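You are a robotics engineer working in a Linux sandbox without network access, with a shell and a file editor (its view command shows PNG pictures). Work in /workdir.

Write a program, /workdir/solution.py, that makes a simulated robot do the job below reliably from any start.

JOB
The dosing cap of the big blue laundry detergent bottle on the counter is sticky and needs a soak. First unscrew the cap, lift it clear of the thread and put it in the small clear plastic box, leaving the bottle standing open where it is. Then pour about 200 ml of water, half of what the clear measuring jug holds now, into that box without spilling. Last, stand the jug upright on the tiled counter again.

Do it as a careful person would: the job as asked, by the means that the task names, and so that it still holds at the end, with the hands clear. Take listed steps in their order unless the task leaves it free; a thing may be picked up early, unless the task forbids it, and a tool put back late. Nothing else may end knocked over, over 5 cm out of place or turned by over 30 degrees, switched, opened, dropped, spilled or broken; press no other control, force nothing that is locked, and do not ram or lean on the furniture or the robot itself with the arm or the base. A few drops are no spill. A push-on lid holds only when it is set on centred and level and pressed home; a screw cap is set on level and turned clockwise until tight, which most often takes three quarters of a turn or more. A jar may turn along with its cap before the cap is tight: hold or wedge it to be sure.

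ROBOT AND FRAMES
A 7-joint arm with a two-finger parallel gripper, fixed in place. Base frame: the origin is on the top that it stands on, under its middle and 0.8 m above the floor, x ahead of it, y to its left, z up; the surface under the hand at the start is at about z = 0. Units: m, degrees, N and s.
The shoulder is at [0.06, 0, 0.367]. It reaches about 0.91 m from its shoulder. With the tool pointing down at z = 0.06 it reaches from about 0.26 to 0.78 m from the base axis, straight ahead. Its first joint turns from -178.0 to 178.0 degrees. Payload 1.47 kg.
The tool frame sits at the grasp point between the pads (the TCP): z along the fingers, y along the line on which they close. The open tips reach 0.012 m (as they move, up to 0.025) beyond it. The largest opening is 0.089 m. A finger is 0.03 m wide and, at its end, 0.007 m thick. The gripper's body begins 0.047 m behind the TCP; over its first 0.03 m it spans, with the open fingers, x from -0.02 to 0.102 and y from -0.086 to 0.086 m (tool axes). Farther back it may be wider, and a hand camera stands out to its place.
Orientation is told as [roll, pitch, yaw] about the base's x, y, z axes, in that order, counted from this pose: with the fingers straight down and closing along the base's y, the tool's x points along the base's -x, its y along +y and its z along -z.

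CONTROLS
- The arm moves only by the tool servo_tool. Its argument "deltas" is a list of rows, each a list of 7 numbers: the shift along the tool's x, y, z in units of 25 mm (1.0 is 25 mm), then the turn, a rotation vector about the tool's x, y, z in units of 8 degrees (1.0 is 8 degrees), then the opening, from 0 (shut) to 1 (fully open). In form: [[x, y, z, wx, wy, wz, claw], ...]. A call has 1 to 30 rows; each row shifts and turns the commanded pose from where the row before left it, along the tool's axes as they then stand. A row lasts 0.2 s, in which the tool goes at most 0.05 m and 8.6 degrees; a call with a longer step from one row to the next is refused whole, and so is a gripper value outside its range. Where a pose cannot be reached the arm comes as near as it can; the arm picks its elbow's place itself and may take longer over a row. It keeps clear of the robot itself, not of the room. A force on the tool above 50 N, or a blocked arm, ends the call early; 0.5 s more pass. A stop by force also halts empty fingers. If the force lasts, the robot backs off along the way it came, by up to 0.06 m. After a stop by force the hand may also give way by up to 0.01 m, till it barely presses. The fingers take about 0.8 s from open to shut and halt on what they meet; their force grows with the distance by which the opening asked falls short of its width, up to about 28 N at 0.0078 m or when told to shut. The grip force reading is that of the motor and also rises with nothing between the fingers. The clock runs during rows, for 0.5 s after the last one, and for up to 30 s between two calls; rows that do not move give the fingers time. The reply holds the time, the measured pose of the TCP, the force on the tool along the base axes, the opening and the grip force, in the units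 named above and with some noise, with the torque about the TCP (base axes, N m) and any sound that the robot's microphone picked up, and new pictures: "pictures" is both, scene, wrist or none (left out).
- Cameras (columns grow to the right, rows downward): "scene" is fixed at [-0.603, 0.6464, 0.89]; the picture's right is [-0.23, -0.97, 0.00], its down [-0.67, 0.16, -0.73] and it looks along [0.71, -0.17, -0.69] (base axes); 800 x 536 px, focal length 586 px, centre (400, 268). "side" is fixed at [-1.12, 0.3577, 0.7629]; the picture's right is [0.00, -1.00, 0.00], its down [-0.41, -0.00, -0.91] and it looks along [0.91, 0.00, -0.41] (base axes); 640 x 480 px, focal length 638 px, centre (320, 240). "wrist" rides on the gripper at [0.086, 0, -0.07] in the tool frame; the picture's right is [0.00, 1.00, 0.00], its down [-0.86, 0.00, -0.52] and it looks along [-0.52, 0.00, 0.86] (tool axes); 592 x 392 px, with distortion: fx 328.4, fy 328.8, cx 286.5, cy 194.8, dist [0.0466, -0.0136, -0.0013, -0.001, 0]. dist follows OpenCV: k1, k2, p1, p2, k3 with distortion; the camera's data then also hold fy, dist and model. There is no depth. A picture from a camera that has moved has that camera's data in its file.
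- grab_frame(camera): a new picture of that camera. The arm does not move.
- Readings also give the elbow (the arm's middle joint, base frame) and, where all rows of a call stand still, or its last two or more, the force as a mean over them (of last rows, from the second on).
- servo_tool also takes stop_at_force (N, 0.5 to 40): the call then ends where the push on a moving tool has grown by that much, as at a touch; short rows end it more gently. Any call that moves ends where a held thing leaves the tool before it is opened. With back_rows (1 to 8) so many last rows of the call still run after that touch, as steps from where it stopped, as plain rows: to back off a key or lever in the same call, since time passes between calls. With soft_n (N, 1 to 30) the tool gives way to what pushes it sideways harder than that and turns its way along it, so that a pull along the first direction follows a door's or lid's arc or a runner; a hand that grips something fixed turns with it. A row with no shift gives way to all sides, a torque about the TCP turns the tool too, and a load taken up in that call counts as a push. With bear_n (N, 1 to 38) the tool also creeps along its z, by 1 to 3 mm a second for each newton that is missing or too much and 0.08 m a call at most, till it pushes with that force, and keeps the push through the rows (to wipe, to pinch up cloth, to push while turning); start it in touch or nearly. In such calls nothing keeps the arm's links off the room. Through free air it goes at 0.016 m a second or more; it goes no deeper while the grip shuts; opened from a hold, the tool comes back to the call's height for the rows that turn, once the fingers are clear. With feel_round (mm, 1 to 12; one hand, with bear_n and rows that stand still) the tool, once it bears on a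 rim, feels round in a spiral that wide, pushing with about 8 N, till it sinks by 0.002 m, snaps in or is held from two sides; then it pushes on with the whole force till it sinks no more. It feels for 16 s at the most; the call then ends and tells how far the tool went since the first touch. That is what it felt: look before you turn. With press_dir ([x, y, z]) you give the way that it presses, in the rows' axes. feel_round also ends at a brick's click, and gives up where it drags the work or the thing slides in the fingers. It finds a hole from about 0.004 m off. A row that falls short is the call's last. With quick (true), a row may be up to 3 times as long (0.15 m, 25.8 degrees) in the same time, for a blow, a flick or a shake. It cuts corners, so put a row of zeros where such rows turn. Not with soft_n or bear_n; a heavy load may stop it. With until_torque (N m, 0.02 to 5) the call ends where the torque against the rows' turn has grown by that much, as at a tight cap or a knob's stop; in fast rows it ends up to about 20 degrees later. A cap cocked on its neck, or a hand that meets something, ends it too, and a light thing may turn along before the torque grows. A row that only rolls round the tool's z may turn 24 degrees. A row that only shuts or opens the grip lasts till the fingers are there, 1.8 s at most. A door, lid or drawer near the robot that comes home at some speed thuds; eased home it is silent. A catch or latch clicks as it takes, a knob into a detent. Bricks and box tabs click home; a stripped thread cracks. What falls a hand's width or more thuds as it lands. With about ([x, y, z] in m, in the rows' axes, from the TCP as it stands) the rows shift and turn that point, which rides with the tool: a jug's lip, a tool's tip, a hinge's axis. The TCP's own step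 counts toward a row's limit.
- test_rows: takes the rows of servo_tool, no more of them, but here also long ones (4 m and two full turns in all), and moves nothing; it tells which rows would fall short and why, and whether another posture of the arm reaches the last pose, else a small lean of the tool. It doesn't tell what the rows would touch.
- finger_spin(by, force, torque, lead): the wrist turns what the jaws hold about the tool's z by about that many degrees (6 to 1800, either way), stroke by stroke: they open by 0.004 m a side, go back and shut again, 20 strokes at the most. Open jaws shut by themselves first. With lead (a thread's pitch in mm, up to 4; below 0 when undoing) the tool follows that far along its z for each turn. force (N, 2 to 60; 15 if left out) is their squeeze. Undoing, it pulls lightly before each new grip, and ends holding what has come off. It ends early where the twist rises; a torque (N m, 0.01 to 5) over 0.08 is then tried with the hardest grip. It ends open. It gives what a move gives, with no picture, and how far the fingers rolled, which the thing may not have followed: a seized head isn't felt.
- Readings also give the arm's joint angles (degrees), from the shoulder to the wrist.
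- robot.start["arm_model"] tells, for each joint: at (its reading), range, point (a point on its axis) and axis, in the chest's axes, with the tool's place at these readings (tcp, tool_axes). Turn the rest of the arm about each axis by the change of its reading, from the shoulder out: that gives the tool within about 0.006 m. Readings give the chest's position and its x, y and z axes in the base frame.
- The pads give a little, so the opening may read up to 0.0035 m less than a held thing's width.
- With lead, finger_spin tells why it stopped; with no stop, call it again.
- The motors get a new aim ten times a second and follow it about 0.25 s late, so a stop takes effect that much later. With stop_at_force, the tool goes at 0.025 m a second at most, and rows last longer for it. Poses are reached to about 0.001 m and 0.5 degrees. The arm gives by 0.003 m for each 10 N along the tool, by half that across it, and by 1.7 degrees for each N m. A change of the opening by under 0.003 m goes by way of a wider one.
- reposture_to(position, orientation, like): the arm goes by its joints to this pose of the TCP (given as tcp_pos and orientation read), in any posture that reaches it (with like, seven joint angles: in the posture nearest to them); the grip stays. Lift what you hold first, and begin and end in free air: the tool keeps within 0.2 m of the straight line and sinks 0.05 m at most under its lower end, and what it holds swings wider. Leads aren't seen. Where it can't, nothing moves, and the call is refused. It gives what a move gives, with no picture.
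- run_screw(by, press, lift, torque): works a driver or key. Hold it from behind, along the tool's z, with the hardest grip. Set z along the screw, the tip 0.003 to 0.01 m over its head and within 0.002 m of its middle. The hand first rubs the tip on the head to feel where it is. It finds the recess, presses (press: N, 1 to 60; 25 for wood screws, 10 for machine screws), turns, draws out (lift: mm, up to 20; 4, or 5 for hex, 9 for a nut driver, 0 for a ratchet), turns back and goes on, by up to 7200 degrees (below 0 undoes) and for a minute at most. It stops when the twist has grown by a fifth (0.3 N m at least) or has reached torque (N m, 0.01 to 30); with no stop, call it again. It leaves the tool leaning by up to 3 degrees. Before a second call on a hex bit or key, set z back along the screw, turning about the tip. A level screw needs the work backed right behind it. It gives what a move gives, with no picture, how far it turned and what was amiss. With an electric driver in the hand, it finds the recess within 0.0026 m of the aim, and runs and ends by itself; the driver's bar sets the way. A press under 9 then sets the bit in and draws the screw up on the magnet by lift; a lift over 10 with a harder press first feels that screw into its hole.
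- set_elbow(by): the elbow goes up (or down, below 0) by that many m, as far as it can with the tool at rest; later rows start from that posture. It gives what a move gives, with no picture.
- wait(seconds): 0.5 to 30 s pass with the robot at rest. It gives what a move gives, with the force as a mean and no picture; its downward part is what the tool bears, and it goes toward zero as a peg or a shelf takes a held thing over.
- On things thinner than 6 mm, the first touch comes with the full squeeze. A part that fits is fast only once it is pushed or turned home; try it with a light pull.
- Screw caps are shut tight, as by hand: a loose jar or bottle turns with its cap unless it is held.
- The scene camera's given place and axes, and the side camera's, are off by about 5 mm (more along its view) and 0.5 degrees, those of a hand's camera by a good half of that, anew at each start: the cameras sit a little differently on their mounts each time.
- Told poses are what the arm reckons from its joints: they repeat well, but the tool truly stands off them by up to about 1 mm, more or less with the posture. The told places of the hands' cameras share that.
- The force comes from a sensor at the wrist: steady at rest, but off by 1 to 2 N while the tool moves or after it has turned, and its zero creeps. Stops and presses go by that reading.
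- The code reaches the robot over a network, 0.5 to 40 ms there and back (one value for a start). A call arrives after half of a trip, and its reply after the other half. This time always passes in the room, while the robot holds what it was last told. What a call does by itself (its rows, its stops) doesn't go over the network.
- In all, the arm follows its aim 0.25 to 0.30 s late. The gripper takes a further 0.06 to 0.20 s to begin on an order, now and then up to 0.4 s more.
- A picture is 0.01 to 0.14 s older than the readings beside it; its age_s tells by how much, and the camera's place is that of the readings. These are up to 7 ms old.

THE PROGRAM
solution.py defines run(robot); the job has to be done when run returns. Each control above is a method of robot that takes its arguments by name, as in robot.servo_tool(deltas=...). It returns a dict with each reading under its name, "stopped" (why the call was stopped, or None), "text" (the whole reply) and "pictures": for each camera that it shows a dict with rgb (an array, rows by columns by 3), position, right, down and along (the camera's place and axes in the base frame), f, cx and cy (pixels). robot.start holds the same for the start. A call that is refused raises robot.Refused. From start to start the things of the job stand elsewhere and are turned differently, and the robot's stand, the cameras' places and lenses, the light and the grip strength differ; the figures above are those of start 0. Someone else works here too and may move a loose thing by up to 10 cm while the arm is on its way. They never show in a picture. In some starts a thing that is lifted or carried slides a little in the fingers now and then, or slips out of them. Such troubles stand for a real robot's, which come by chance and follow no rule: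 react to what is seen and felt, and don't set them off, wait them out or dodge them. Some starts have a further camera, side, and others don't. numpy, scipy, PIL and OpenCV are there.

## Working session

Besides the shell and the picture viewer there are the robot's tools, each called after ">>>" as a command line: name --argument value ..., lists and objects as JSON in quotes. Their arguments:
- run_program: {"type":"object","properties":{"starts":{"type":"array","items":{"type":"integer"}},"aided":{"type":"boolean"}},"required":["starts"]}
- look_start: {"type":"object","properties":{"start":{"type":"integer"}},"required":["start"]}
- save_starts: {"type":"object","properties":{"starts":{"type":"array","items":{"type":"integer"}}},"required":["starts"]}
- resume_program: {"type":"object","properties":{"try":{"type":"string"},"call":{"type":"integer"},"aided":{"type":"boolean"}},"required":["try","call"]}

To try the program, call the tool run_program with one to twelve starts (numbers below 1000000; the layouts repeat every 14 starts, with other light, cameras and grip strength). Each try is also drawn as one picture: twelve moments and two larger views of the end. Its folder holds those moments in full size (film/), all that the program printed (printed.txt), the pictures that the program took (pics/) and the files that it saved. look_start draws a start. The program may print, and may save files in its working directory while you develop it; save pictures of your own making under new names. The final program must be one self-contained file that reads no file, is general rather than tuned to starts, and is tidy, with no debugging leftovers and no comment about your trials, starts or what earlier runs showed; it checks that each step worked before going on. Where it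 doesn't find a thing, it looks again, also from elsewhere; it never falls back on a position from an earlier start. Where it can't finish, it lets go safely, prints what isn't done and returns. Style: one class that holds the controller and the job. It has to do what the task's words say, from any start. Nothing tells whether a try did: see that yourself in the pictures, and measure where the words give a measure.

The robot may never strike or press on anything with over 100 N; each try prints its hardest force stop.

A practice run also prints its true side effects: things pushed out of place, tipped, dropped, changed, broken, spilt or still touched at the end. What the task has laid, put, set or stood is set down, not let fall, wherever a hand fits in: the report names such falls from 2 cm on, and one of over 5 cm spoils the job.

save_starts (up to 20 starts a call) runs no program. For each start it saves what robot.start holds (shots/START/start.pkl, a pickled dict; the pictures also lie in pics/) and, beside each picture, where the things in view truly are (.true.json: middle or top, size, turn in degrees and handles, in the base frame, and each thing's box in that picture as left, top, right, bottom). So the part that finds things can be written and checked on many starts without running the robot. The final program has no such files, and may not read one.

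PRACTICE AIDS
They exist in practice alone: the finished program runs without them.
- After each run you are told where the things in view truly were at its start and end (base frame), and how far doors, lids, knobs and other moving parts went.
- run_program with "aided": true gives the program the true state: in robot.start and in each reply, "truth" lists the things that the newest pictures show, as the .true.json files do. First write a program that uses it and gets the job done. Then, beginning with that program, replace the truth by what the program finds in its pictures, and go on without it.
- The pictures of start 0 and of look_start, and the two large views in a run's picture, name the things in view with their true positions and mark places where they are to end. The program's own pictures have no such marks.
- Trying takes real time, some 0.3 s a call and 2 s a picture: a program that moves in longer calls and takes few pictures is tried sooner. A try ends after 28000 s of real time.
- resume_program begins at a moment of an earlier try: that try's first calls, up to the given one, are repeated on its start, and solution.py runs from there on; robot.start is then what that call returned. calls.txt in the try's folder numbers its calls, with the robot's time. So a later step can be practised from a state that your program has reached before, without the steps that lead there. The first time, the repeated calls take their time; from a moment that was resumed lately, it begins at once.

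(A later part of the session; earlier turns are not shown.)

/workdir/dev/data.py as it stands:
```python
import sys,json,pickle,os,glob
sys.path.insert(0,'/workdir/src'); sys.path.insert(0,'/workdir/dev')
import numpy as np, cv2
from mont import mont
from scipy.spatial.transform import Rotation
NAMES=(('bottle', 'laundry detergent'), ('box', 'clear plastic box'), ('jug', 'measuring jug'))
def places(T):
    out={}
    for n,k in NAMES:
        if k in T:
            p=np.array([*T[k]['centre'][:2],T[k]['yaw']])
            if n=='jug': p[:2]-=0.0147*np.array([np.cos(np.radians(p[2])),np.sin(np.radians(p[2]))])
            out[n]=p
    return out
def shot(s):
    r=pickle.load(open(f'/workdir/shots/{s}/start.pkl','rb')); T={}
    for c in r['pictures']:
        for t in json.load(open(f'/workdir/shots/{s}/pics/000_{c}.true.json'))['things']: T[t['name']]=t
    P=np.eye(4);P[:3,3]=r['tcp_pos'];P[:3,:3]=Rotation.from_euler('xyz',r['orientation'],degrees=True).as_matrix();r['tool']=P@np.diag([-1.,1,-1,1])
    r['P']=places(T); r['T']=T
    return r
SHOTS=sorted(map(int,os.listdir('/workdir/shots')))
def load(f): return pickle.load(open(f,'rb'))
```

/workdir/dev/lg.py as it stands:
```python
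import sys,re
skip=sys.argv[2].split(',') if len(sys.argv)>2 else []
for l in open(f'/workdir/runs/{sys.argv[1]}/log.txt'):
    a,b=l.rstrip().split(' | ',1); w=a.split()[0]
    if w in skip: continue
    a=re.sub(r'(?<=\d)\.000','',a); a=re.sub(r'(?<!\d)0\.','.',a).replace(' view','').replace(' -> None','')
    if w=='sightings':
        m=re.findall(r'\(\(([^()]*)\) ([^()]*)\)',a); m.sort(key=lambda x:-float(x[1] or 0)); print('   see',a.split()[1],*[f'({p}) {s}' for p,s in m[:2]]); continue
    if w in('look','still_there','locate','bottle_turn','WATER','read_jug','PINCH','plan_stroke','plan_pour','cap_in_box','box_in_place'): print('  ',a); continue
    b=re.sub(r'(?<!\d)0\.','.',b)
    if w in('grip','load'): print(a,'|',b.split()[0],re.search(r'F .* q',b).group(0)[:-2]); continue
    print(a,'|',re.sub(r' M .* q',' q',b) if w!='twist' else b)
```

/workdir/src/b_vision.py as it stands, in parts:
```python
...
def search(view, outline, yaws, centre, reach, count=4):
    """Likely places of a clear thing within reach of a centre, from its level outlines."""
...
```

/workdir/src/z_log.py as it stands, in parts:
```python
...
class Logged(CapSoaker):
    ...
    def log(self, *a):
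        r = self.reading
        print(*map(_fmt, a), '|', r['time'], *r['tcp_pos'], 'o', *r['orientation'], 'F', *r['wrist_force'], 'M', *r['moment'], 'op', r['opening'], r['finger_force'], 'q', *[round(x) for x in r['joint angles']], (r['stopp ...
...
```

>>> run_program --starts '[300,301,302,303,304,305,306,307,308,309,310,311]'

```text
start 300: the program ran to its end; ended at 232 s after 115 calls; force stops 0; side effects: none; picture: runs/028_start300/film.png
truly, at the start (base frame, m): laundry detergent middle [0.012, -0.219, 0.142], turned 144.0 degrees; lid middle [0.012, -0.219, 0.267], turned 144.0 degrees; clear plastic box middle [0.347, -0.313, 0.03], turned -78.0 degrees; measuring jug middle [0.036, -0.62, 0.073], turned 32.0 degrees; tiled counter top [0.29, -0.65, 0.0], turned -90.0 degrees
truly, at the end (base frame, m): laundry detergent middle [0.012, -0.217, 0.142], turned 148.0 degrees; lid middle [0.365, -0.306, 0.028], turned 148.0 degrees; clear plastic box middle [0.348, -0.314, 0.03], turned -78.0 degrees; measuring jug middle [0.034, -0.622, 0.073], turned 33.0 degrees; tiled counter top [0.29, -0.65, 0.0], turned -90.0 degrees; right insole heel middle [0.181, -0.719, 0.003], turned to 0.0 degrees (shut -75.0, open 75.0)
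truly, parts that move: spray switch turns from 0 (shut) to 22 (open) degrees: -0 at the start, -0 to -0 on the way, -0 at the end; spray head turns from -25 (shut) to 30 (open) degrees: 0 at the start, 0 to 0 on the way, 0 at the end; tap gooseneck turns from -20 (shut) to 15 (open) degrees: 0 at the start, 0 to 0 on the way, 0 at the end; tap spout turns from -70 (shut) to 70 (open) degrees: 0 at the start, 0 to 0 on the way, 0 at the end; right insole toe turns from -75 (shut) to 75 (open) degrees: -0 at the start, -0 to -0 on the way, -0 at the end; right insole heel turns from -75 (shut) to 75 (open) degrees: 0 at the start, 0 to 0 on the way, 0 at the end; tap lever turns from 0 (shut) to 90 (open) degrees: 0 at the start, 0 to 0 on the way, 0 at the end
Done: the cap soaks in about 198 ml and the jug stands again.

start 301: the program ran to its end; ended at 226 s after 107 calls; force stops 0; side effects: none; picture: runs/028_start301/film.png
truly, at the start (base frame, m): laundry detergent middle [-0.002, 0.526, 0.142], turned 64.0 degrees; lid middle [-0.002, 0.526, 0.267], turned 64.0 degrees; clear plastic box middle [0.347, 0.287, 0.03], turned -78.0 degrees; measuring jug middle [0.269, 0.113, 0.073], turned -11.0 degrees; tiled counter top [0.29, -0.05, 0.0], turned -90.0 degrees; spray head middle [0.469, 0.583, 0.305], turned to 0.0 degrees (shut -25.0, open 30.0); tap gooseneck middle [0.566, 0.594, 0.404], turned to 0.0 degrees (shut -20.0, open 15.0)
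truly, at the end (base frame, m): laundry detergent middle [-0.002, 0.526, 0.142], turned 65.0 degrees; lid middle [0.364, 0.293, 0.028], turned 48.0 degrees; clear plastic box middle [0.347, 0.287, 0.03], turned -78.0 degrees; measuring jug middle [0.27, 0.117, 0.073], turned -6.0 degrees; tiled counter top [0.29, -0.05, 0.0], turned -90.0 degrees; bottle cap middle [0.554, 0.076, 0.229], turned -140.0 degrees; bottle cap middle [0.642, 0.117, 0.319], turned -125.0 degrees; clear lid middle [0.346, 0.291, 0.002], turned -78.0 degrees; shoe soap bottle middle [0.554, 0.076, 0.117], turned -140.0 degrees
truly, parts that move: spray head turns from -25 (shut) to 30 (open) degrees: 0 at the start, 0 to 0 on the way, 0 at the end; tap gooseneck turns from -20 (shut) to 15 (open) degrees: 0 at the start, 0 to 0 on the way, 0 at the end; tap lever turns from 0 (shut) to 90 (open) degrees: 0 at the start, 0 to 0 on the way, 0 at the end; right insole toe turns from -75 (shut) to 75 (open) degrees: -0 at the start, -0 to -0 on the way, -0 at the end; right insole heel turns from -75 (shut) to 75 (open) degrees: 0 at the start, 0 to 0 on the way, 0 at the end
Done: the cap soaks in about 207 ml and the jug stands again.

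start 302: the program ran to its end; ended at 215 s after 102 calls; force stops 0; side effects: none; picture: runs/028_start302/film.png
truly, at the start (base frame, m): laundry detergent middle [0.315, 0.147, 0.142], turned 125.0 degrees; lid middle [0.315, 0.147, 0.267], turned 124.0 degrees; clear plastic box middle [0.313, 0.347, 0.03], turned 12.0 degrees; measuring jug middle [0.692, 0.031, 0.073], turned -95.0 degrees; tiled counter top [0.65, 0.29, 0.0], turned 0.0 degrees; spray head middle [0.017, 0.469, 0.305], turned to 0.0 degrees (shut -25.0, open 30.0); bottle cap middle [0.483, 0.642, 0.319], turned -35.0 degrees; tap gooseneck middle [0.006, 0.566, 0.404], turned to 0.0 degrees (shut -20.0, open 15.0); bottle cap middle [0.524, 0.554, 0.229], turned -50.0 degrees
truly, at the end (base frame, m): laundry detergent middle [0.32, 0.153, 0.142], turned 136.0 degrees; lid middle [0.306, 0.363, 0.028], turned 89.0 degrees; clear plastic box middle [0.314, 0.348, 0.03], turned 12.0 degrees; measuring jug middle [0.691, 0.031, 0.073], turned -95.0 degrees; tiled counter top [0.65, 0.29, 0.0], turned 0.0 degrees; right insole heel middle [0.719, 0.181, 0.003], turned to 0.0 degrees (shut -75.0, open 75.0)
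truly, parts that move: spray head turns from -25 (shut) to 30 (open) degrees: 0 at the start, 0 to 0 on the way, 0 at the end; tap gooseneck turns from -20 (shut) to 15 (open) degrees: 0 at the start, 0 to 0 on the way, 0 at the end; tap spout turns from -70 (shut) to 70 (open) degrees: 0 at the start, 0 to 0 on the way, 0 at the end; tap lever turns from 0 (shut) to 90 (open) degrees: 0 at the start, 0 to 0 on the way, 0 at the end; right insole toe turns from -75 (shut) to 75 (open) degrees: -0 at the start, -0 to -0 on the way, -0 at the end; right insole heel turns from -75 (shut) to 75 (open) degrees: 0 at the start, 0 to 0 on the way, 0 at the end
Done: the cap soaks in about 181 ml and the jug stands again.

start 303: the program ran to its end; ended at 207 s after 101 calls; force stops 0; side effects: none; picture: runs/028_start303/film.png
truly, at the start (base frame, m): laundry detergent middle [0.379, 0.057, 0.142], turned 95.0 degrees; lid middle [0.379, 0.057, 0.267], turned 95.0 degrees; clear plastic box middle [0.313, 0.347, 0.03], turned 12.0 degrees; measuring jug middle [0.538, 0.245, 0.073], turned -72.0 degrees; tiled counter top [0.65, 0.29, 0.0], turned 0.0 degrees; spray head middle [0.017, 0.469, 0.305], turned to 0.0 degrees (shut -25.0, open 30.0); tap gooseneck middle [0.006, 0.566, 0.404], turned to 0.0 degrees (shut -20.0, open 15.0); tap spout middle [-0.005, 0.66, 0.303], turned to 0.0 degrees (shut -70.0, open 70.0); tap lever middle [0.027, 0.66, 0.212], turned to 0.0 degrees (shut 0.0, open 90.0); clear lid middle [0.309, 0.346, 0.003], turned 12.0 degrees
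truly, at the end (base frame, m): laundry detergent middle [0.379, 0.057, 0.142], turned 96.0 degrees; lid middle [0.308, 0.364, 0.028], turned 75.0 degrees; clear plastic box middle [0.314, 0.347, 0.03], turned 12.0 degrees; measuring jug middle [0.54, 0.246, 0.073], turned -72.0 degrees; tiled counter top [0.65, 0.29, 0.0], turned 0.0 degrees; bottle cap middle [0.524, 0.554, 0.229], turned -50.0 degrees; bottle cap middle [0.483, 0.642, 0.319], turned -35.0 degrees; shoe soap bottle middle [0.524, 0.554, 0.117], turned -50.0 degrees
truly, parts that move: spray head turns from -25 (shut) to 30 (open) degrees: 0 at the start, 0 to 0 on the way, 0 at the end; tap gooseneck turns from -20 (shut) to 15 (open) degrees: 0 at the start, 0 to 0 on the way, 0 at the end; tap spout turns from -70 (shut) to 70 (open) degrees: 0 at the start, 0 to 0 on the way, 0 at the end; tap lever turns from 0 (shut) to 90 (open) degrees: 0 at the start, 0 to 0 on the way, 0 at the end; right insole toe turns from -75 (shut) to 75 (open) degrees: -0 at the start, -0 to -0 on the way, -0 at the end; right insole heel turns from -75 (shut) to 75 (open) degrees: 0 at the start, 0 to 0 on the way, 0 at the end
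Done: the cap soaks in about 191 ml and the jug stands again.

start 304: the program ran to its end; ended at 251 s after 115 calls; force stops 0; side effects: none; picture: runs/028_start304/film.png
truly, at the start (base frame, m): laundry detergent middle [0.581, 0.513, 0.142], turned 39.0 degrees; lid middle [0.581, 0.513, 0.267], turned 39.0 degrees; clear plastic box middle [0.66, 0.169, 0.03], turned -123.0 degrees; measuring jug middle [0.217, 0.141, 0.073], turned 6.0 degrees; tiled counter top [0.382, -0.028, 0.0], turned -135.0 degrees; right insole heel middle [0.256, 0.0, 0.003], turned to 0.0 degrees (shut -75.0, open 75.0); shoelace middle [0.207, -0.123, 0.002]; right insole middle [0.334, -0.072, 0.005], turned -43.0 degrees; shoelace middle [0.104, -0.224, 0.002]; right insole toe middle [0.408, -0.135, 0.002], turned to -0.0 degrees (shut -75.0, open 75.0); sponge middle [0.272, -0.293, 0.016]; dial middle [0.191, -0.332, 0.048], turned to 0.0 degrees (shut 0.0, open 355.0); kitchen timer middle [0.191, -0.332, 0.017], turned -145.0 degrees; yellow-green cloth middle [0.444, -0.243, 0.007], its own corners [[0.466, -0.126, 0.001], [0.324, -0.253, 0.001], [0.424, -0.358, 0.001], [0.563, -0.225, 0.005]], 70% lying open; tile cleaner bottle trigger middle [0.312, -0.391, 0.225], turned to -0.0 degrees (shut 0.0, open 20.0)
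truly, at the end (base frame, m): laundry detergent middle [0.58, 0.513, 0.142], turned 42.0 degrees; lid middle [0.675, 0.157, 0.028], turned 20.0 degrees; clear plastic box middle [0.66, 0.169, 0.03], turned -123.0 degrees; measuring jug middle [0.218, 0.143, 0.073], turned 8.0 degrees; tiled counter top [0.382, -0.028, 0.0], turned -135.0 degrees; right insole heel middle [0.256, 0.0, 0.003], turned to 0.0 degrees (shut -75.0, open 75.0); right insole middle [0.334, -0.072, 0.005], turned -43.0 degrees
truly, parts that move: right insole heel turns from -75 (shut) to 75 (open) degrees: 0 at the start, 0 to 0 on the way, 0 at the end; right insole toe turns from -75 (shut) to 75 (open) degrees: -0 at the start, -0 to -0 on the way, -0 at the end; dial turns from 0 (shut) to 355 (open) degrees: 0 at the start, 0 to 0 on the way, 0 at the end; tile cleaner bottle trigger turns from 0 (shut) to 20 (open) degrees: -0 at the start, -0 to -0 on the way, -0 at the end; spray head turns from -25 (shut) to 30 (open) degrees: 0 at the start, 0 to 0 on the way, 0 at the end; tap gooseneck turns from -20 (shut) to 15 (open) degrees: 0 at the start, 0 to 0 on the way, 0 at the end; tap lever turns from 0 (shut) to 90 (open) degrees: 0 at the start, 0 to 0 on the way, 0 at the end
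Done: the cap soaks in about 203 ml and the jug stands again.

start 305: the program ran to its end; ended at 241 s after 120 calls; force stops 0; side effects: none; picture: runs/028_start305/film.png
truly, at the start (base frame, m): laundry detergent middle [0.553, -0.039, 0.142], turned -96.0 degrees; lid middle [0.553, -0.039, 0.267], turned -96.0 degrees; clear plastic box middle [0.437, -0.297, 0.03], turned -168.0 degrees; measuring jug middle [0.205, -0.251, 0.073], turned 171.0 degrees; tiled counter top [0.1, -0.24, 0.0], turned -180.0 degrees; bottle cap middle [0.267, -0.592, 0.319], turned 145.0 degrees; bottle cap middle [0.226, -0.504, 0.229], turned 130.0 degrees; big water bottle middle [0.267, -0.592, 0.162], turned 145.0 degrees; shoe soap bottle middle [0.226, -0.504, 0.117], turned 130.0 degrees; horsehair brush middle [0.323, -0.514, 0.019], turned 133.0 degrees; soft white brush middle [0.172, -0.432, 0.018], turned 148.0 degrees; green basin middle [0.475, -0.501, 0.04], turned 180.0 degrees
truly, at the end (base frame, m): laundry detergent middle [0.549, -0.038, 0.142], turned -87.0 degrees; lid middle [0.442, -0.314, 0.028], turned -101.0 degrees; clear plastic box middle [0.437, -0.298, 0.03], turned -168.0 degrees; measuring jug middle [0.205, -0.253, 0.073], turned 173.0 degrees; tiled counter top [0.1, -0.24, 0.0], turned -180.0 degrees; bottle cap middle [0.226, -0.504, 0.229], turned 130.0 degrees; bottle cap middle [0.267, -0.592, 0.319], turned 145.0 degrees; shoe soap bottle middle [0.226, -0.504, 0.117], turned 130.0 degrees; clear lid middle [0.441, -0.296, 0.002], turned -168.0 degrees
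truly, parts that move: spray head turns from -25 (shut) to 30 (open) degrees: 0 at the start, 0 to 0 on the way, 0 at the end; tap gooseneck turns from -20 (shut) to 15 (open) degrees: 0 at the start, 0 to 0 on the way, 0 at the end; tap spout turns from -70 (shut) to 70 (open) degrees: 0 at the start, 0 to 0 on the way, 0 at the end; tap lever turns from 0 (shut) to 90 (open) degrees: 0 at the start, 0 to 0 on the way, 0 at the end; right insole toe turns from -75 (shut) to 75 (open) degrees: -0 at the start, -0 to -0 on the way, -0 at the end; right insole heel turns from -75 (shut) to 75 (open) degrees: 0 at the start, 0 to 0 on the way, 0 at the end; tile cleaner bottle trigger turns from 0 (shut) to 20 (open) degrees: -0 at the start, -0 to -0 on the way, -0 at the end
Done: the cap soaks in about 201 ml and the jug stands again.

start 306: the program ran to its end; ended at 226 s after 109 calls; force stops 0; side effects: none; picture: runs/028_start306/film.png
truly, at the start (base frame, m): laundry detergent middle [0.497, 0.038, 0.142], turned -171.0 degrees; lid middle [0.497, 0.038, 0.267], turned -171.0 degrees; clear plastic box middle [0.313, 0.347, 0.03], turned 12.0 degrees; measuring jug middle [0.461, 0.173, 0.073], turned 1.0 degrees; tiled counter top [0.65, 0.29, 0.0], turned 0.0 degrees
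truly, at the end (base frame, m): laundry detergent middle [0.496, 0.038, 0.142], turned -171.0 degrees; lid middle [0.31, 0.365, 0.028], turned 173.0 degrees; clear plastic box middle [0.314, 0.348, 0.03], turned 12.0 degrees; measuring jug middle [0.46, 0.173, 0.073], turned -3.0 degrees; tiled counter top [0.65, 0.29, 0.0], turned 0.0 degrees; bottle cap middle [0.524, 0.554, 0.229], turned -50.0 degrees; clear lid middle [0.309, 0.346, 0.002], turned 12.0 degrees
truly, parts that move: spray head turns from -25 (shut) to 30 (open) degrees: 0 at the start, 0 to 0 on the way, 0 at the end; tap gooseneck turns from -20 (shut) to 15 (open) degrees: 0 at the start, 0 to 0 on the way, 0 at the end; right insole heel turns from -75 (shut) to 75 (open) degrees: 0 at the start, 0 to 0 on the way, 0 at the end; spray switch turns from 0 (shut) to 22 (open) degrees: -0 at the start, -0 to -0 on the way, -0 at the end; tap spout turns from -70 (shut) to 70 (open) degrees: 0 at the start, 0 to 0 on the way, 0 at the end; right insole toe turns from -75 (shut) to 75 (open) degrees: -0 at the start, -0 to -0 on the way, -0 at the end
Done: the cap soaks in about 214 ml and the jug stands again.

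start 307: the program ran to its end; ended at 218 s after 106 calls; force stops 0; side effects: none; picture: runs/028_start307/film.png
truly, at the start (base frame, m): laundry detergent middle [0.439, 0.032, 0.142], turned -21.0 degrees; lid middle [0.439, 0.032, 0.267], turned -21.0 degrees; clear plastic box middle [0.313, 0.347, 0.03], turned 12.0 degrees; measuring jug middle [0.723, 0.04, 0.073], turned -21.0 degrees; tiled counter top [0.65, 0.29, 0.0], turned 0.0 degrees
truly, at the end (base frame, m): laundry detergent middle [0.441, 0.031, 0.142], turned -15.0 degrees; lid middle [0.308, 0.367, 0.028], turned -38.0 degrees; clear plastic box middle [0.314, 0.348, 0.03], turned 12.0 degrees; measuring jug middle [0.725, 0.041, 0.073], turned -18.0 degrees; tiled counter top [0.65, 0.29, 0.0], turned 0.0 degrees; right insole heel middle [0.719, 0.181, 0.003], turned to 0.0 degrees (shut -75.0, open 75.0)
truly, parts that move: spray head turns from -25 (shut) to 30 (open) degrees: 0 at the start, 0 to 0 on the way, 0 at the end; tap gooseneck turns from -20 (shut) to 15 (open) degrees: 0 at the start, 0 to 0 on the way, 0 at the end; right insole heel turns from -75 (shut) to 75 (open) degrees: 0 at the start, 0 to 0 on the way, 0 at the end; tap spout turns from -70 (shut) to 70 (open) degrees: 0 at the start, 0 to 0 on the way, 0 at the end; tap lever turns from 0 (shut) to 90 (open) degrees: 0 at the start, 0 to 0 on the way, 0 at the end; right insole toe turns from -75 (shut) to 75 (open) degrees: -0 at the start, -0 to -0 on the way, -0 at the end
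Done: the cap soaks in about 201 ml and the jug stands again.

start 308: the program ran to its end; ended at 221 s after 111 calls; force stops 0; side effects: none; picture: runs/028_start308/film.png
truly, at the start (base frame, m): laundry detergent middle [0.08, 0.755, 0.142], turned 124.0 degrees; lid middle [0.08, 0.755, 0.267], turned 124.0 degrees; clear plastic box middle [0.297, 0.586, 0.03], turned -78.0 degrees; measuring jug middle [0.169, 0.389, 0.073], turned -78.0 degrees; tiled counter top [0.24, 0.25, 0.0], turned -90.0 degrees; bottle cap middle [0.592, 0.417, 0.319], turned -125.0 degrees; bottle cap middle [0.504, 0.376, 0.229], turned -140.0 degrees
truly, at the end (base frame, m): laundry detergent middle [0.081, 0.755, 0.142], turned 126.0 degrees; lid middle [0.314, 0.593, 0.028], turned 74.0 degrees; clear plastic box middle [0.297, 0.586, 0.03], turned -78.0 degrees; measuring jug middle [0.168, 0.389, 0.073], turned -77.0 degrees; tiled counter top [0.24, 0.25, 0.0], turned -90.0 degrees; bottle cap middle [0.504, 0.376, 0.229], turned -140.0 degrees; bottle cap middle [0.592, 0.417, 0.319], turned -125.0 degrees; right insole heel middle [0.131, 0.181, 0.003], turned to 0.0 degrees (shut -75.0, open 75.0)
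truly, parts that move: spray head turns from -25 (shut) to 30 (open) degrees: 0 at the start, 0 to 0 on the way, 0 at the end; tap gooseneck turns from -20 (shut) to 15 (open) degrees: 0 at the start, 0 to 0 on the way, 0 at the end; right insole toe turns from -75 (shut) to 75 (open) degrees: -0 at the start, -0 to -0 on the way, -0 at the end; tap lever turns from 0 (shut) to 90 (open) degrees: 0 at the start, 0 to 0 on the way, 0 at the end; right insole heel turns from -75 (shut) to 75 (open) degrees: 0 at the start, 0 to 0 on the way, 0 at the end
Done: the cap soaks in about 199 ml and the jug stands again.

start 309: the program ran to its end; ended at 235 s after 109 calls; force stops 0; side effects: none; picture: runs/028_start309/film.png
truly, at the start (base frame, m): laundry detergent middle [0.669, 0.053, 0.142], turned 139.0 degrees; lid middle [0.669, 0.053, 0.267], turned 139.0 degrees; clear plastic box middle [0.436, -0.297, 0.03], turned -168.0 degrees; measuring jug middle [0.209, -0.229, 0.073], turned 30.0 degrees; tiled counter top [0.1, -0.24, 0.0], turned 180.0 degrees; bottle cap middle [0.267, -0.592, 0.319], turned 145.0 degrees; bottle cap middle [0.226, -0.504, 0.229], turned 130.0 degrees; big water bottle middle [0.267, -0.592, 0.162], turned 145.0 degrees; shoe soap bottle middle [0.226, -0.504, 0.117], turned 130.0 degrees; tap gooseneck middle [0.744, -0.517, 0.404], turned to 0.0 degrees (shut -20.0, open 15.0); spray head middle [0.733, -0.419, 0.305], turned to 0.0 degrees (shut -25.0, open 30.0)
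truly, at the end (base frame, m): laundry detergent middle [0.668, 0.055, 0.142], turned -37.0 degrees; lid middle [0.442, -0.315, 0.028], turned -36.0 degrees; clear plastic box middle [0.436, -0.298, 0.03], turned -168.0 degrees; measuring jug middle [0.209, -0.228, 0.073], turned 29.0 degrees; tiled counter top [0.1, -0.24, 0.0], turned 180.0 degrees; bottle cap middle [0.226, -0.504, 0.229], turned 130.0 degrees; bottle cap middle [0.267, -0.592, 0.319], turned 145.0 degrees; shoe soap bottle middle [0.226, -0.504, 0.117], turned 130.0 degrees
truly, parts that move: tap gooseneck turns from -20 (shut) to 15 (open) degrees: 0 at the start, 0 to 0 on the way, 0 at the end; spray head turns from -25 (shut) to 30 (open) degrees: 0 at the start, 0 to 0 on the way, 0 at the end; tap spout turns from -70 (shut) to 70 (open) degrees: 0 at the start, 0 to 0 on the way, 0 at the end; tap lever turns from 0 (shut) to 90 (open) degrees: 0 at the start, 0 to 0 on the way, 0 at the end; right insole toe turns from -75 (shut) to 75 (open) degrees: -0 at the start, -0 to -0 on the way, -0 at the end; right insole heel turns from -75 (shut) to 75 (open) degrees: 0 at the start, 0 to 0 on the way, 0 at the end
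Done: the cap soaks in about 204 ml and the jug stands again.

start 310: the program ran to its end; ended at 243 s after 123 calls; force stops 0; side effects: none; picture: runs/028_start310/film.png
truly, at the start (base frame, m): laundry detergent middle [0.008, 0.861, 0.142], turned 26.0 degrees; lid middle [0.008, 0.861, 0.267], turned 26.0 degrees; clear plastic box middle [0.347, 0.586, 0.03], turned -78.0 degrees; measuring jug middle [0.121, 0.406, 0.073], turned -1.0 degrees; tiled counter top [0.29, 0.25, 0.0], turned -90.0 degrees
truly, at the end (base frame, m): laundry detergent middle [0.009, 0.863, 0.142], turned 33.0 degrees; lid middle [0.371, 0.579, 0.028], turned 27.0 degrees; clear plastic box middle [0.348, 0.588, 0.03], turned -78.0 degrees; measuring jug middle [0.12, 0.408, 0.073], turned 1.0 degrees; tiled counter top [0.29, 0.25, 0.0], turned -90.0 degrees
truly, parts that move: spray head turns from -25 (shut) to 30 (open) degrees: 0 at the start, 0 to 0 on the way, 0 at the end; tap gooseneck turns from -20 (shut) to 15 (open) degrees: 0 at the start, 0 to 0 on the way, 0 at the end; left insole heel turns from -75 (shut) to 75 (open) degrees: -2.6 at the start, -2.6 to -2.6 on the way, -2.6 at the end; right insole toe turns from -75 (shut) to 75 (open) degrees: -0 at the start, -0 to -0 on the way, -0 at the end; tap lever turns from 0 (shut) to 90 (open) degrees: 0 at the start, 0 to 0 on the way, 0 at the end; right insole heel turns from -75 (shut) to 75 (open) degrees: 0 at the start, 0 to 0 on the way, 0 at the end
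Done: the cap soaks in about 198 ml and the jug stands again.

start 311: the program ran to its end; ended at 233 s after 113 calls; force stops 0; side effects: none; picture: runs/028_start311/film.png
truly, at the start (base frame, m): laundry detergent middle [0.259, 0.137, 0.142], turned 141.0 degrees; lid middle [0.259, 0.137, 0.267], turned 141.0 degrees; clear plastic box middle [0.313, 0.347, 0.03], turned 12.0 degrees; measuring jug middle [0.628, 0.082, 0.073], turned -87.0 degrees; tiled counter top [0.65, 0.29, 0.0], turned 0.0 degrees
truly, at the end (base frame, m): laundry detergent middle [0.259, 0.136, 0.142], turned 147.0 degrees; lid middle [0.31, 0.366, 0.028], turned 115.0 degrees; clear plastic box middle [0.314, 0.348, 0.03], turned 12.0 degrees; measuring jug middle [0.63, 0.081, 0.073], turned -82.0 degrees; tiled counter top [0.65, 0.29, 0.0], turned 0.0 degrees; right insole heel middle [0.719, 0.181, 0.003], turned to 0.0 degrees (shut -75.0, open 75.0)
truly, parts that move: spray head turns from -25 (shut) to 30 (open) degrees: 0 at the start, 0 to 0 on the way, 0 at the end; tap gooseneck turns from -20 (shut) to 15 (open) degrees: 0 at the start, 0 to 0 on the way, 0 at the end; tap spout turns from -70 (shut) to 70 (open) degrees: 0 at the start, 0 to 0 on the way, 0 at the end; tap lever turns from 0 (shut) to 90 (open) degrees: 0 at the start, 0 to 0 on the way, 0 at the end; right insole toe turns from -75 (shut) to 75 (open) degrees: -0 at the start, -0 to -0 on the way, -0 at the end; right insole heel turns from -75 (shut) to 75 (open) degrees: 0 at the start, 0 to 0 on the way, 0 at the end
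Done: the cap soaks in about 208 ml and the jug stands again.
```

```bash
cd /workdir && python dev/lg.py 028_start309 follow,look,grip,load,reposture | grep -i "bottle\|twist\|stroke" | cut -c1-200; echo; python dev/lg.py 028_start302 look,sightings,reposture | sed -n '/plan_pour/,$p' | cut -c1-170; grep WATER runs/028_start302/log.txt | cut -c1-40; cd dev; python pourfit.py 028
```

```text
   see bottle (.665 .039 132) .879
   see bottle (.661 .049 130) .911
   see bottle (.671 .052 138) .962
   locate bottle ->
   plan_stroke -> (0 -105 105)
   see bottle (.669 .052 140) .940
   still_there bottle -> True
   see bottle (.669 .054 138) .924
   still_there bottle -> True
   see bottle (.670 .055 138) .917
   bottle_turn -> 0
twist 0 1 (bear_n 22) (soft_n 1) (press_dir (-.002 -.003 1)) | 49.6 .6692 .0543 .2763 o -.1 .2 80.1 F -.3 .6 22.3 M -.01 .05 .02 op .0575 28.1 q 16 31 -15 84 8 66 100
twist 6 1 (bear_n 22) (soft_n 2) (press_dir (-.002 -.003 1)) | 51.3 .669 .0542 .2763 o -.1 .2 84.8 F -.4 2.1 22.6 M -.01 .06 -.65 op .0575 27.6 q 16 31 -14 84 7 66 96
twist 18 3 (bear_n 22) (soft_n 3) (press_dir (-.002 -.003 1)) | 53.0 .6684 .0542 .2763 o .0 .3 103.6 F -3.1 .2 22.6 M .07 .0 -.24 op .0575 27.7 q 13 30 -11 85 6 66 78
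twist 0 1 (bear_n 1) (soft_n 3) (press_dir (-.002 -.003 1)) | 56.0 .6682 .0542 .2764 o -.2 .2 103.7 F 1.1 .4 3.0 M -.12 -.11 .0 op .0575 27.6 q 13 30 -11 85 6 65 78
   see bottle (.670 .055 140) .920
   bottle_turn -> 2
   see bottle (.666 .052 324) .958
   locate bottle ->

   plan_pour (view) -> ((-92 .113 25 0 0 90) (T(.238 .334 .110)) 165)
grip .034 -> .034 | 119.9 F -.1 .2 -.1 M -.03 -.03 .01 op .0344 .0
follow (T(.629 .015 .194)) .040 8 -> True | 123.0 .6301 .0166 .1947 o 4.4 25.0 -94.8 F -1.0 .7 .0 q -31 29 28 108 17 43 -103
   still_there jug -> True
follow (T(.632 .020 .181)) .015 8 -> True | 125.7 .6326 .022 .1815 o 4.3 25.0 -94.9 F -.8 .2 .0 q -30 31 28 108 17 41 -103
follow (T(.639 .047 .122)) (stop_at_force 4) -> True | 128.8 .6393 .0482 .1222 o 4.3 25.0 -94.9 F .0 .3 -.1 q -26 39 27 108 15 33 -102
load -> .040 | 130.0 F .1 .4 .0 M -.05 .01 .0 op .0344 .1
grip 0 -> .007 | 131.3 F .6 1.0 .1 M -.03 .15 -.01 op .0067 27.7
follow (T(.639 .047 .147)) .005 8 -> True | 133.4 .6397 .0488 .1466 o 4.2 25.2 -94.9 F -.1 .6 -5.8 q -27 36 28 108 16 36 -101
load -> 5.810 | 134.6 F -.4 .5 -5.8 M -.01 .24 -.03 op .0067 28.0
follow (T(.639 .047 .232)) .006 8 -> True | 138.5 .6392 .0485 .2312 o 4.1 25.1 -95.0 F .4 .0 -5.5 q -29 27 29 106 17 46 -98
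follow (T(.250 .388 .232)) .020 5 -> True | 145.1 .251 .3908 .2322 o 4.2 25.2 164.9 F .2 -.5 -5.1 q 46 5 29 130 -34 56 113
   PINCH .502 (-93.168 123.038 20.928 -.713 -.573 90.131) tilt 4.351
   still_there box -> True
   box_in_place -> True
follow (T(.260 .387 .184)) .010 3 -> True | 151.2 .2632 .3902 .1833 o 4.7 -21.0 163.0 F .7 -.7 -5.8 q 30 16 26 124 14 54 62
   PINCH .423 (-93.144 126.169 20.799 -.464 -.733 91.379) tilt 41.705
follow (T(.268 .385 .175)) .010 1.500 -> True | 155.0 .271 .3878 .1752 o 3.9 -29.2 164.0 F .3 -.7 -5.8 q 26 21 26 121 19 58 54
load -> 5.740 | 156.1 F .7 -.6 -5.8 M .28 -.26 -.06 op .0067 28.0
follow (T(.279 .382 .166)) .010 .400 -> True | 163.6 .2816 .3847 .1652 o 4.1 -41.1 164.0 F .7 -.7 -5.3 q 21 30 26 114 23 66 47
load 3 -> 4.950 | 167.1 F .6 -.6 -4.7 M .24 -.21 -.08 op .0067 28.0
   PINCH .365 (-92.745 125.142 20.920 -.802 -.819 91.069) tilt 61.934
follow (T(.281 .382 .167)) .010 .400 -> True | 171.4 .2839 .3842 .167 o 3.9 -43.7 164.1 F .7 -.7 -4.5 q 20 31 26 112 24 68 45
load 5 -> 4.230 | 176.9 F .8 -.7 -4.1 M .21 -.15 -.08 op .0067 28.5
   PINCH .386 (-91.578 123.420 20.560 -.155 -.873 90.838) tilt 64.287
follow (T(.262 .387 .179)) .010 3 -> True | 180.7 .2638 .3899 .1792 o 2.9 -24.5 165.0 F .5 -.4 -4.3 q 28 18 26 124 18 54 56
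   PINCH .431 (-91.521 125.135 20.377 -.473 -1.270 90.546) tilt 44.828
follow (T(.249 .391 .245)) .010 3 -> True | 186.3 .2498 .3929 .2437 o 2.7 20.3 164.6 F .4 .0 -3.5 q 43 2 30 130 -27 53 106
follow (T(.639 .047 .245)) .020 5 -> True | 193.0 .6385 .0472 .2451 o 3.1 20.1 -95.2 F .0 .2 -3.7 q -14 23 14 104 19 51 -97
follow (T(.639 .047 .170)) .010 8 -> True | 195.5 .6378 .047 .1689 o 2.9 20.4 -94.8 F .0 .4 -3.7 q -12 31 12 106 21 42 -102
   PINCH .473 (-93.356 123.157 20.462 1.015 -.704 91.450) tilt .531
follow (T(.638 .049 .148)) .005 2 -> True | 199.1 .6372 .0489 .1473 o 3.4 20.5 -95.6 F .1 .5 -3.7 q -12 32 12 107 22 38 -103
follow (T(.638 .049 .113)) .003 (stop_at_force 4) -> False | 201.1 .637 .0492 .1335 o 3.6 20.4 -95.5 F .3 .3 -2.0 q -12 34 13 107 22 36 -103 stopped in row 8: the force o
grip .034 -> .034 | 202.2 F .0 -.1 .1 M .01 .0 .01 op .0339 .0
follow (T(.629 .022 .208)) .020 8 -> True | 204.2 .6297 .0211 .2082 o 3.6 20.4 -95.6 F -.3 -.4 -.1 q -15 25 12 108 22 46 -103
grip .089 -> .088 | 205.6 F -.1 -.4 -.2 M .07 -.02 -.01 op .0883 .0
follow (T(.652 .042 .280)) .040 8 -> True | 208.6 .652 .0425 .2796 o .0 20.0 -176.2 F .5 -.5 .3 q 11 14 -7 115 3 31 -2
   locate jug .280 ->
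follow (T(.648 .043 .240)) .040 8 -> True | 211.4 .6481 .0426 .2397 o .0 20.0 -176.1 F .3 -.5 .3 q 10 17 -6 118 4 25 -2
   still_there jug -> True
   WATER (209.748 .044)
   read_jug -> 209.748
follow (T(.648 .043 .400)) .040 8 -> True | 214.9 .6483 .0423 .4001 o .0 20.1 -176.2 F .3 -.4 .0 q 11 7 -7 104 1 50 0
WATER (390.807 0.049) | 113.7 0.6484 0.0
WATER (209.748 0.044) | 211.4 0.6481 0.0
028_start300  a -92 l 25 left 191 n5 2 head: meas 2.14 nominal 2.18 first 2.45 at42 2.59  leans 0.3 0.5 0.5 0.1 -0.1 0.5 -0.4  roll -0.9
028_start301  a  72 l 12 left 187 n5 1 head: meas 1.70 nominal 2.79 first 2.08 at42 2.08  leans -0.5 -0.5 -0.8 -0.8 -0.9 -1.2  roll -1.2
028_start302  a -92 l 25 left 210 n5 1 head: meas 2.75 nominal 7.20 first 3.14 at42 2.95  leans -4.1 -4.2 -4.1 -4.4 -4.6 -4.5  roll -0.9
028_start303  a  92 l 25 left 204 n5 1 head: meas 2.66 nominal 2.67 first 2.76 at42 2.72  leans 0.2 0.1 0.1 0.0 -0.0 -0.1  roll -0.5
028_start304  a  72 l 25 left 197 n5 1 head: meas 2.35 nominal 3.09 first 3.09 at42 2.70  leans 0.2 -0.2 -0.3 -0.5 0.1 -0.2  roll -1.3
028_start305  a 107 l 25 left 194 n5 1 head: meas 1.67 nominal 1.94 first 2.44 at42 2.37  leans 0.7 0.4 0.1 -0.9 -0.3 -0.2  roll -2.0
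028_start306  a  52 l 12 left 185 n5 1 head: meas 2.24 nominal 7.24 first 6.72 at42 1.77  leans -0.1 -6.0 -5.9 -5.7 -5.8 -5.7  roll -1.0
028_start307  a -52 l  0 left 195 n5 1 head: meas 2.32 nominal 2.21 first 2.72 at42 2.61  leans 0.0 0.2 0.3 0.4 0.4 0.2  roll 0.6
028_start308  a  92 l 25 left 195 n5 1 head: meas 2.57 nominal 3.09 first 2.36 at42 2.16  leans -0.6 -0.9 -0.7 -0.6 -0.8 -1.1  roll -0.4
028_start309  a -92 l 25 left 185 n5 1 head: meas 2.19 nominal 4.56 first 2.41 at42 3.37  leans -2.1 -1.1 -2.3 -2.4 -2.4 -2.3  roll -0.9
028_start310  a  92 l 25 left 200 n5 1 head: meas 2.70 nominal 3.26 first 2.98 at42 2.76  leans -0.2 -0.4 -0.4 -0.5 -0.4 -0.8  roll -0.6
028_start311  a  92 l 25 left 185 n5 1 head: meas 2.25 nominal 7.18 first 6.61 at42 6.44  leans -0.5 -0.8 -4.9 -5.0 -4.9 -5.4  roll -0.8
19.18661737344894
```

View /workdir/runs/028_start309/film.png

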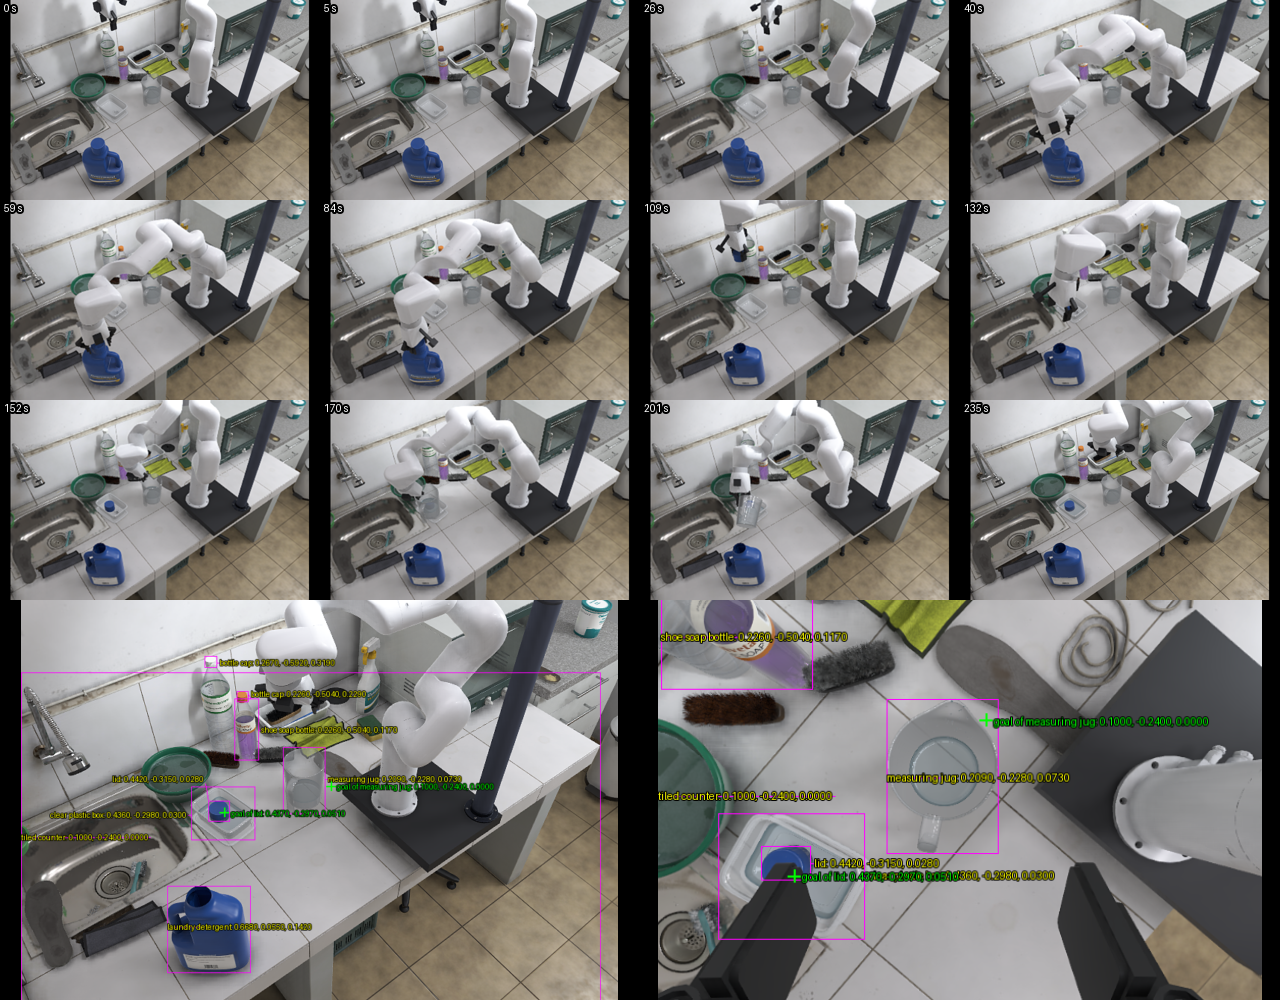

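```bash
cd /workdir && awk '/bottle_turn/{n++} n>=2' runs/028_start309/log.txt | head -22 | cut -c1-230; cat > dev/bturn.py <<'E'
import glob,re
for f in sorted(glob.glob('/workdir/runs/0[123]*/log.txt')):
    y=[float(m.group(1)) for l in open(f) if l.startswith('sightings bottle') for m in [re.search(r'-> \(\(\(\S+ \S+ (\S+)\)',l)] if m]
    s=[l.split('->')[1].split('|')[0] for l in open(f) if l.startswith('plan_stroke')]
    if len(y)>4: print(f.split('/')[3], s[-1:], round((y[-1]-y[2]+180)%360-180),end=' ; ')
E
python dev/bturn.py
```

```text
bottle_turn -> 2.000 | 59.4 0.6684 0.0535 0.2755 o 0.1 -0.3 80.2 F -0.3 -0.1 -0.1 M 0.02 -0.04 -0.01 op 0.0748 0.1 q 16 30 -14 85 8 66 100 
grip 0 -> 0.058 | 61.5 0.669 0.0535 0.2756 o 0.0 -0.3 79.9 F 0.6 -0.4 0.3 M 0.06 0.02 0.01 op 0.0575 27.6 q 16 30 -14 85 8 66 100 
follow (T(0.669 0.054 0.277)) 0.040 8.000 -> True | 67.8 0.6694 0.0509 0.2779 o 0.3 -0.3 -70.1 F 2.6 -3.3 -1.5 M -0.06 -0.22 -0.06 op 0.0575 27.7 q -10 31 20 85 -11 66 -98 
grip 0.075 -> 0.075 | 69.2 0.6694 0.0509 0.2779 o 0.4 -0.3 -70.0 F -0.2 -0.1 0.0 M 0.01 -0.03 0.01 op 0.0755 0.1 q -10 31 20 85 -11 66 -98 
follow (T(0.669 0.054 0.275)) 0.040 8.000 -> True | 75.5 0.6681 0.0536 0.2754 o -0.1 -0.3 80.0 F -0.1 -0.2 -0.1 M 0.02 -0.01 0.0 op 0.0755 0.1 q 16 30 -15 85 8 65 100 
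grip 0 -> 0.058 | 77.2 0.669 0.0536 0.276 o -0.2 -0.2 80.1 F 2.1 1.0 -0.3 M 0.21 -0.16 0.01 op 0.0581 27.7 q 16 30 -15 85 8 65 100 
follow (T(0.669 0.054 0.277)) 0.040 8.000 -> True | 83.5 0.6686 0.0516 0.2785 o 0.2 -0.1 -69.6 F 0.7 -3.2 0.1 M -0.05 0.01 -0.02 op 0.0581 27.8 q -10 31 20 85 -11 66 -99 
follow (T(0.669 0.054 0.332)) (stop_at_force 5) -> False | 86.2 0.6681 0.0538 0.3259 o 0.2 0.1 -69.6 F 0.1 -0.1 0.2 M 0.01 0.0 0.01 op 0.0 20.2 q -10 29 20 79 -10 73 -100 stopped in row 2: the held thing left the tool; the command
grip 0.075 -> 0.075 | 87.7 0.6681 0.0537 0.3259 o 0.2 0.1 -69.6 F 0.0 0.1 0.1 M -0.02 0.0 0.0 op 0.0748 0.0 q -10 29 20 79 -10 73 -100 
follow (T(0.669 0.054 0.275)) 0.040 8.000 -> True | 94.3 0.6685 0.0538 0.2746 o 0.0 -0.2 79.9 F 0.2 0.1 -0.3 M -0.02 0.02 0.0 op 0.0748 0.0 q 17 31 -15 85 9 66 100 
grip 0 -> 0.058 | 95.9 0.669 0.0537 0.275 o -0.1 -0.1 80.0 F 2.7 1.0 -0.2 M 0.03 0.02 -0.01 op 0.0581 27.5 q 17 31 -15 85 8 65 100 
follow (T(0.669 0.054 0.277)) 0.040 8.000 -> True | 102.2 0.6687 0.0536 0.2772 o 0.1 -0.1 -69.9 F 0.2 -0.1 0.0 M 0.01 0.03 0.0 op 0.0581 27.3 q -10 31 19 85 -11 66 -99 
follow (T(0.669 0.054 0.332)) (stop_at_force 5) -> True | 105.0 0.6681 0.0535 0.3323 o 0.1 0.0 -70.0 F 0.0 -0.1 0.0 M 0.02 0.0 0.0 op 0.0581 27.5 q -9 29 20 78 -10 74 -99 
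follow (T(0.668 0.053 0.400)) 0.040 8.000 -> True | 106.4 0.6679 0.0533 0.3995 o 0.0 0.0 -70.0 F 0.3 0.0 -0.4 M 0.0 0.05 0.0 op 0.0581 27.5 q -8 30 20 66 -10 85 -100 
reposture (-39.775 3.021 0.000 101.441 0.001 75.523 -51.471) -> None | 108.8 0.4415 -0.3163 0.3991 o 0.3 0.0 -168.2 F 0.3 0.0 -0.8 M -0.01 0.02 0.01 op 0.0571 26.5 q -34 3 -6 102 0 75 -52 
follow (T(0.441 -0.317 0.234)) 0.040 8.000 -> True | 111.5 0.4397 -0.3162 0.2353 o -0.2 0.2 -168.2 F 0.3 -0.3 -0.7 M 0.04 0.02 0.01 op 0.0571 26.1 q -40 11 1 119 0 50 -52 
look 14 wrist | 111.5 0.4397 -0.3162 0.2353 o -0.2 0.2 -168.2 F 0.3 -0.3 -0.7 M 0.04 0.02 0.01 op 0.0571 26.1 q -40 11 1 119 0 50 -52 
sightings box view (0.437 -0.297 11.700) 0.110 -> (((0.438 -0.297 11.400) 0.444) ((0.446 -0.327 11.700) 0.314) ((0.433 -0.272 12.300) 0.289) ((0.465 -0.293 179.400) 0.167)) | 111.5 0.4397 -0.3162 0.2353 o -0.2 0.2 -168.2 F 0.3 -0.
still_there box view -> True | 111.5 0.4397 -0.3162 0.2353 o -0.2 0.2 -168.2 F 0.3 -0.3 -0.7 M 0.04 0.02 0.01 op 0.0571 26.1 q -40 11 1 119 0 50 -52 
follow (T(0.442 -0.317 0.114)) 0.040 8.000 -> True | 113.9 0.4403 -0.3155 0.1142 o -0.2 0.2 -168.2 F -0.1 -0.5 -1.2 M 0.07 -0.03 0.01 op 0.0571 25.8 q -40 25 0 123 0 32 -52 
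follow (T(0.442 -0.317 0.022)) (stop_at_force 3) -> False | 118.1 0.4412 -0.3153 0.0344 o -0.2 0.2 -168.2 F -0.1 -0.2 1.0 M 0.02 -0.01 -0.01 op 0.0571 26.0 q -40 37 0 121 0 22 -52 stopped in row 3: the force on the tool changed by
grip 0.068 -> 0.068 | 119.5 0.4413 -0.3154 0.0344 o -0.2 0.2 -168.2 F 0.3 -0.1 -0.1 M 0.02 0.05 0.0 op 0.0683 0.1 q -40 37 0 121 0 22 -52 
018_start0 [' (20 -42 42) '] -2 ; 018_start12 [' (0 -105 105) '] 0 ; 019_start0 [' (20 -42 42) '] 4 ; 019_start10 [' (20 -60 60) '] 4 ; 019_start2 [' (60 -33 33) '] 2 ; 019_start5 [' (0 -105 105) '] 2 ; 020_start1 [' (0 -105 105) '] 0 ; 020_start13 [' (0 -105 105) '] 4 ; 020_start3 [' (0 -105 105) '] 4 ; 020_start4 [' (0 -105 105) '] 8 ; 020_start6 [' (0 -105 105) '] 6 ; 021_start12 [' (0 -105 105) '] 4 ; 021_start13 [' (0 -105 105) '] 2 ; 021_start4 [' (0 -105 105) '] 6 ; 021_start7 [' (0 -105 105) '] 2 ; 021_start8 [' (0 -105 105) '] 6 ; 021_start9 [' (0 -105 105) '] 6 ; 022_start210 [' (20 -42 42) '] 2 ; 022_start211 [' (0 -105 105) '] 8 ; 022_start212 [' (60 -33 33) '] 4 ; 022_start213 [' (0 -105 105) '] 4 ; 022_start214 [' (0 -105 105) '] 8 ; 022_start215 [' (0 -105 105) '] -2 ; 022_start216 [' (0 -105 105) '] 10 ; 022_start217 [' (0 -105 105) '] 2 ; 022_start220 [' (20 -57 57) '] 2 ; 022_start221 [' (0 -105 105) '] 0 ; 022_start222 [' (0 -105 105) '] -4 ; 022_start223 [' (0 -105 105) '] 2 ; 023_start1 [' (0 -105 105) '] 0 ; 023_start11 [' (0 -105 105) '] 0 ; 023_start12 [' (0 -105 105) '] 6 ; 023_start5 [' (0 -105 105) '] -2 ; 023_start6 [' (0 -105 105) '] 6 ; 024_start0 [' (20 -42 42) '] 2 ; 024_start1 [' (0 -105 105) '] 0 ; 024_start11 [' (0 -105 105) '] 0 ; 024_start12 [' (0 -105 105) '] 2 ; 024_start13 [' (0 -105 105) '] 48 ; 024_start4 [' (0 -105 105) '] 2 ; 024_start7 [' (0 -105 105) '] 2 ; 024_start9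 [' (0 -105 105) '] 4 ; 025_start10 [' (20 -60 60) '] 10 ; 025_start12 [' (0 -105 105) '] 2 ; 025_start2 [' (60 -30 30) '] 0 ; 025_start3 [' (0 -105 105) '] 6 ; 025_start5 [' (0 -105 105) '] -2 ; 025_start8 [' (0 -105 105) '] 10 ; 028_start300 [' (0 -105 105) '] 6 ; 028_start301 [' (0 -105 105) '] 2 ; 028_start302 [' (0 -105 105) '] 12 ; 028_start303 [' (0 -105 105) '] 0 ; 028_start304 [' (20 -60 60) '] 4 ; 028_start305 [' (0 -105 105) '] 8 ; 028_start306 [' (0 -105 105) '] 4 ; 028_start307 [' (0 -105 105) '] 4 ; 028_start308 [' (20 -39 39) '] 2 ; 028_start309 [' (0 -105 105) '] -174 ; 028_start310 [' (60 -30 30) '] 10 ; 028_start311 [' (0 -105 105) '] 4 ; 
```

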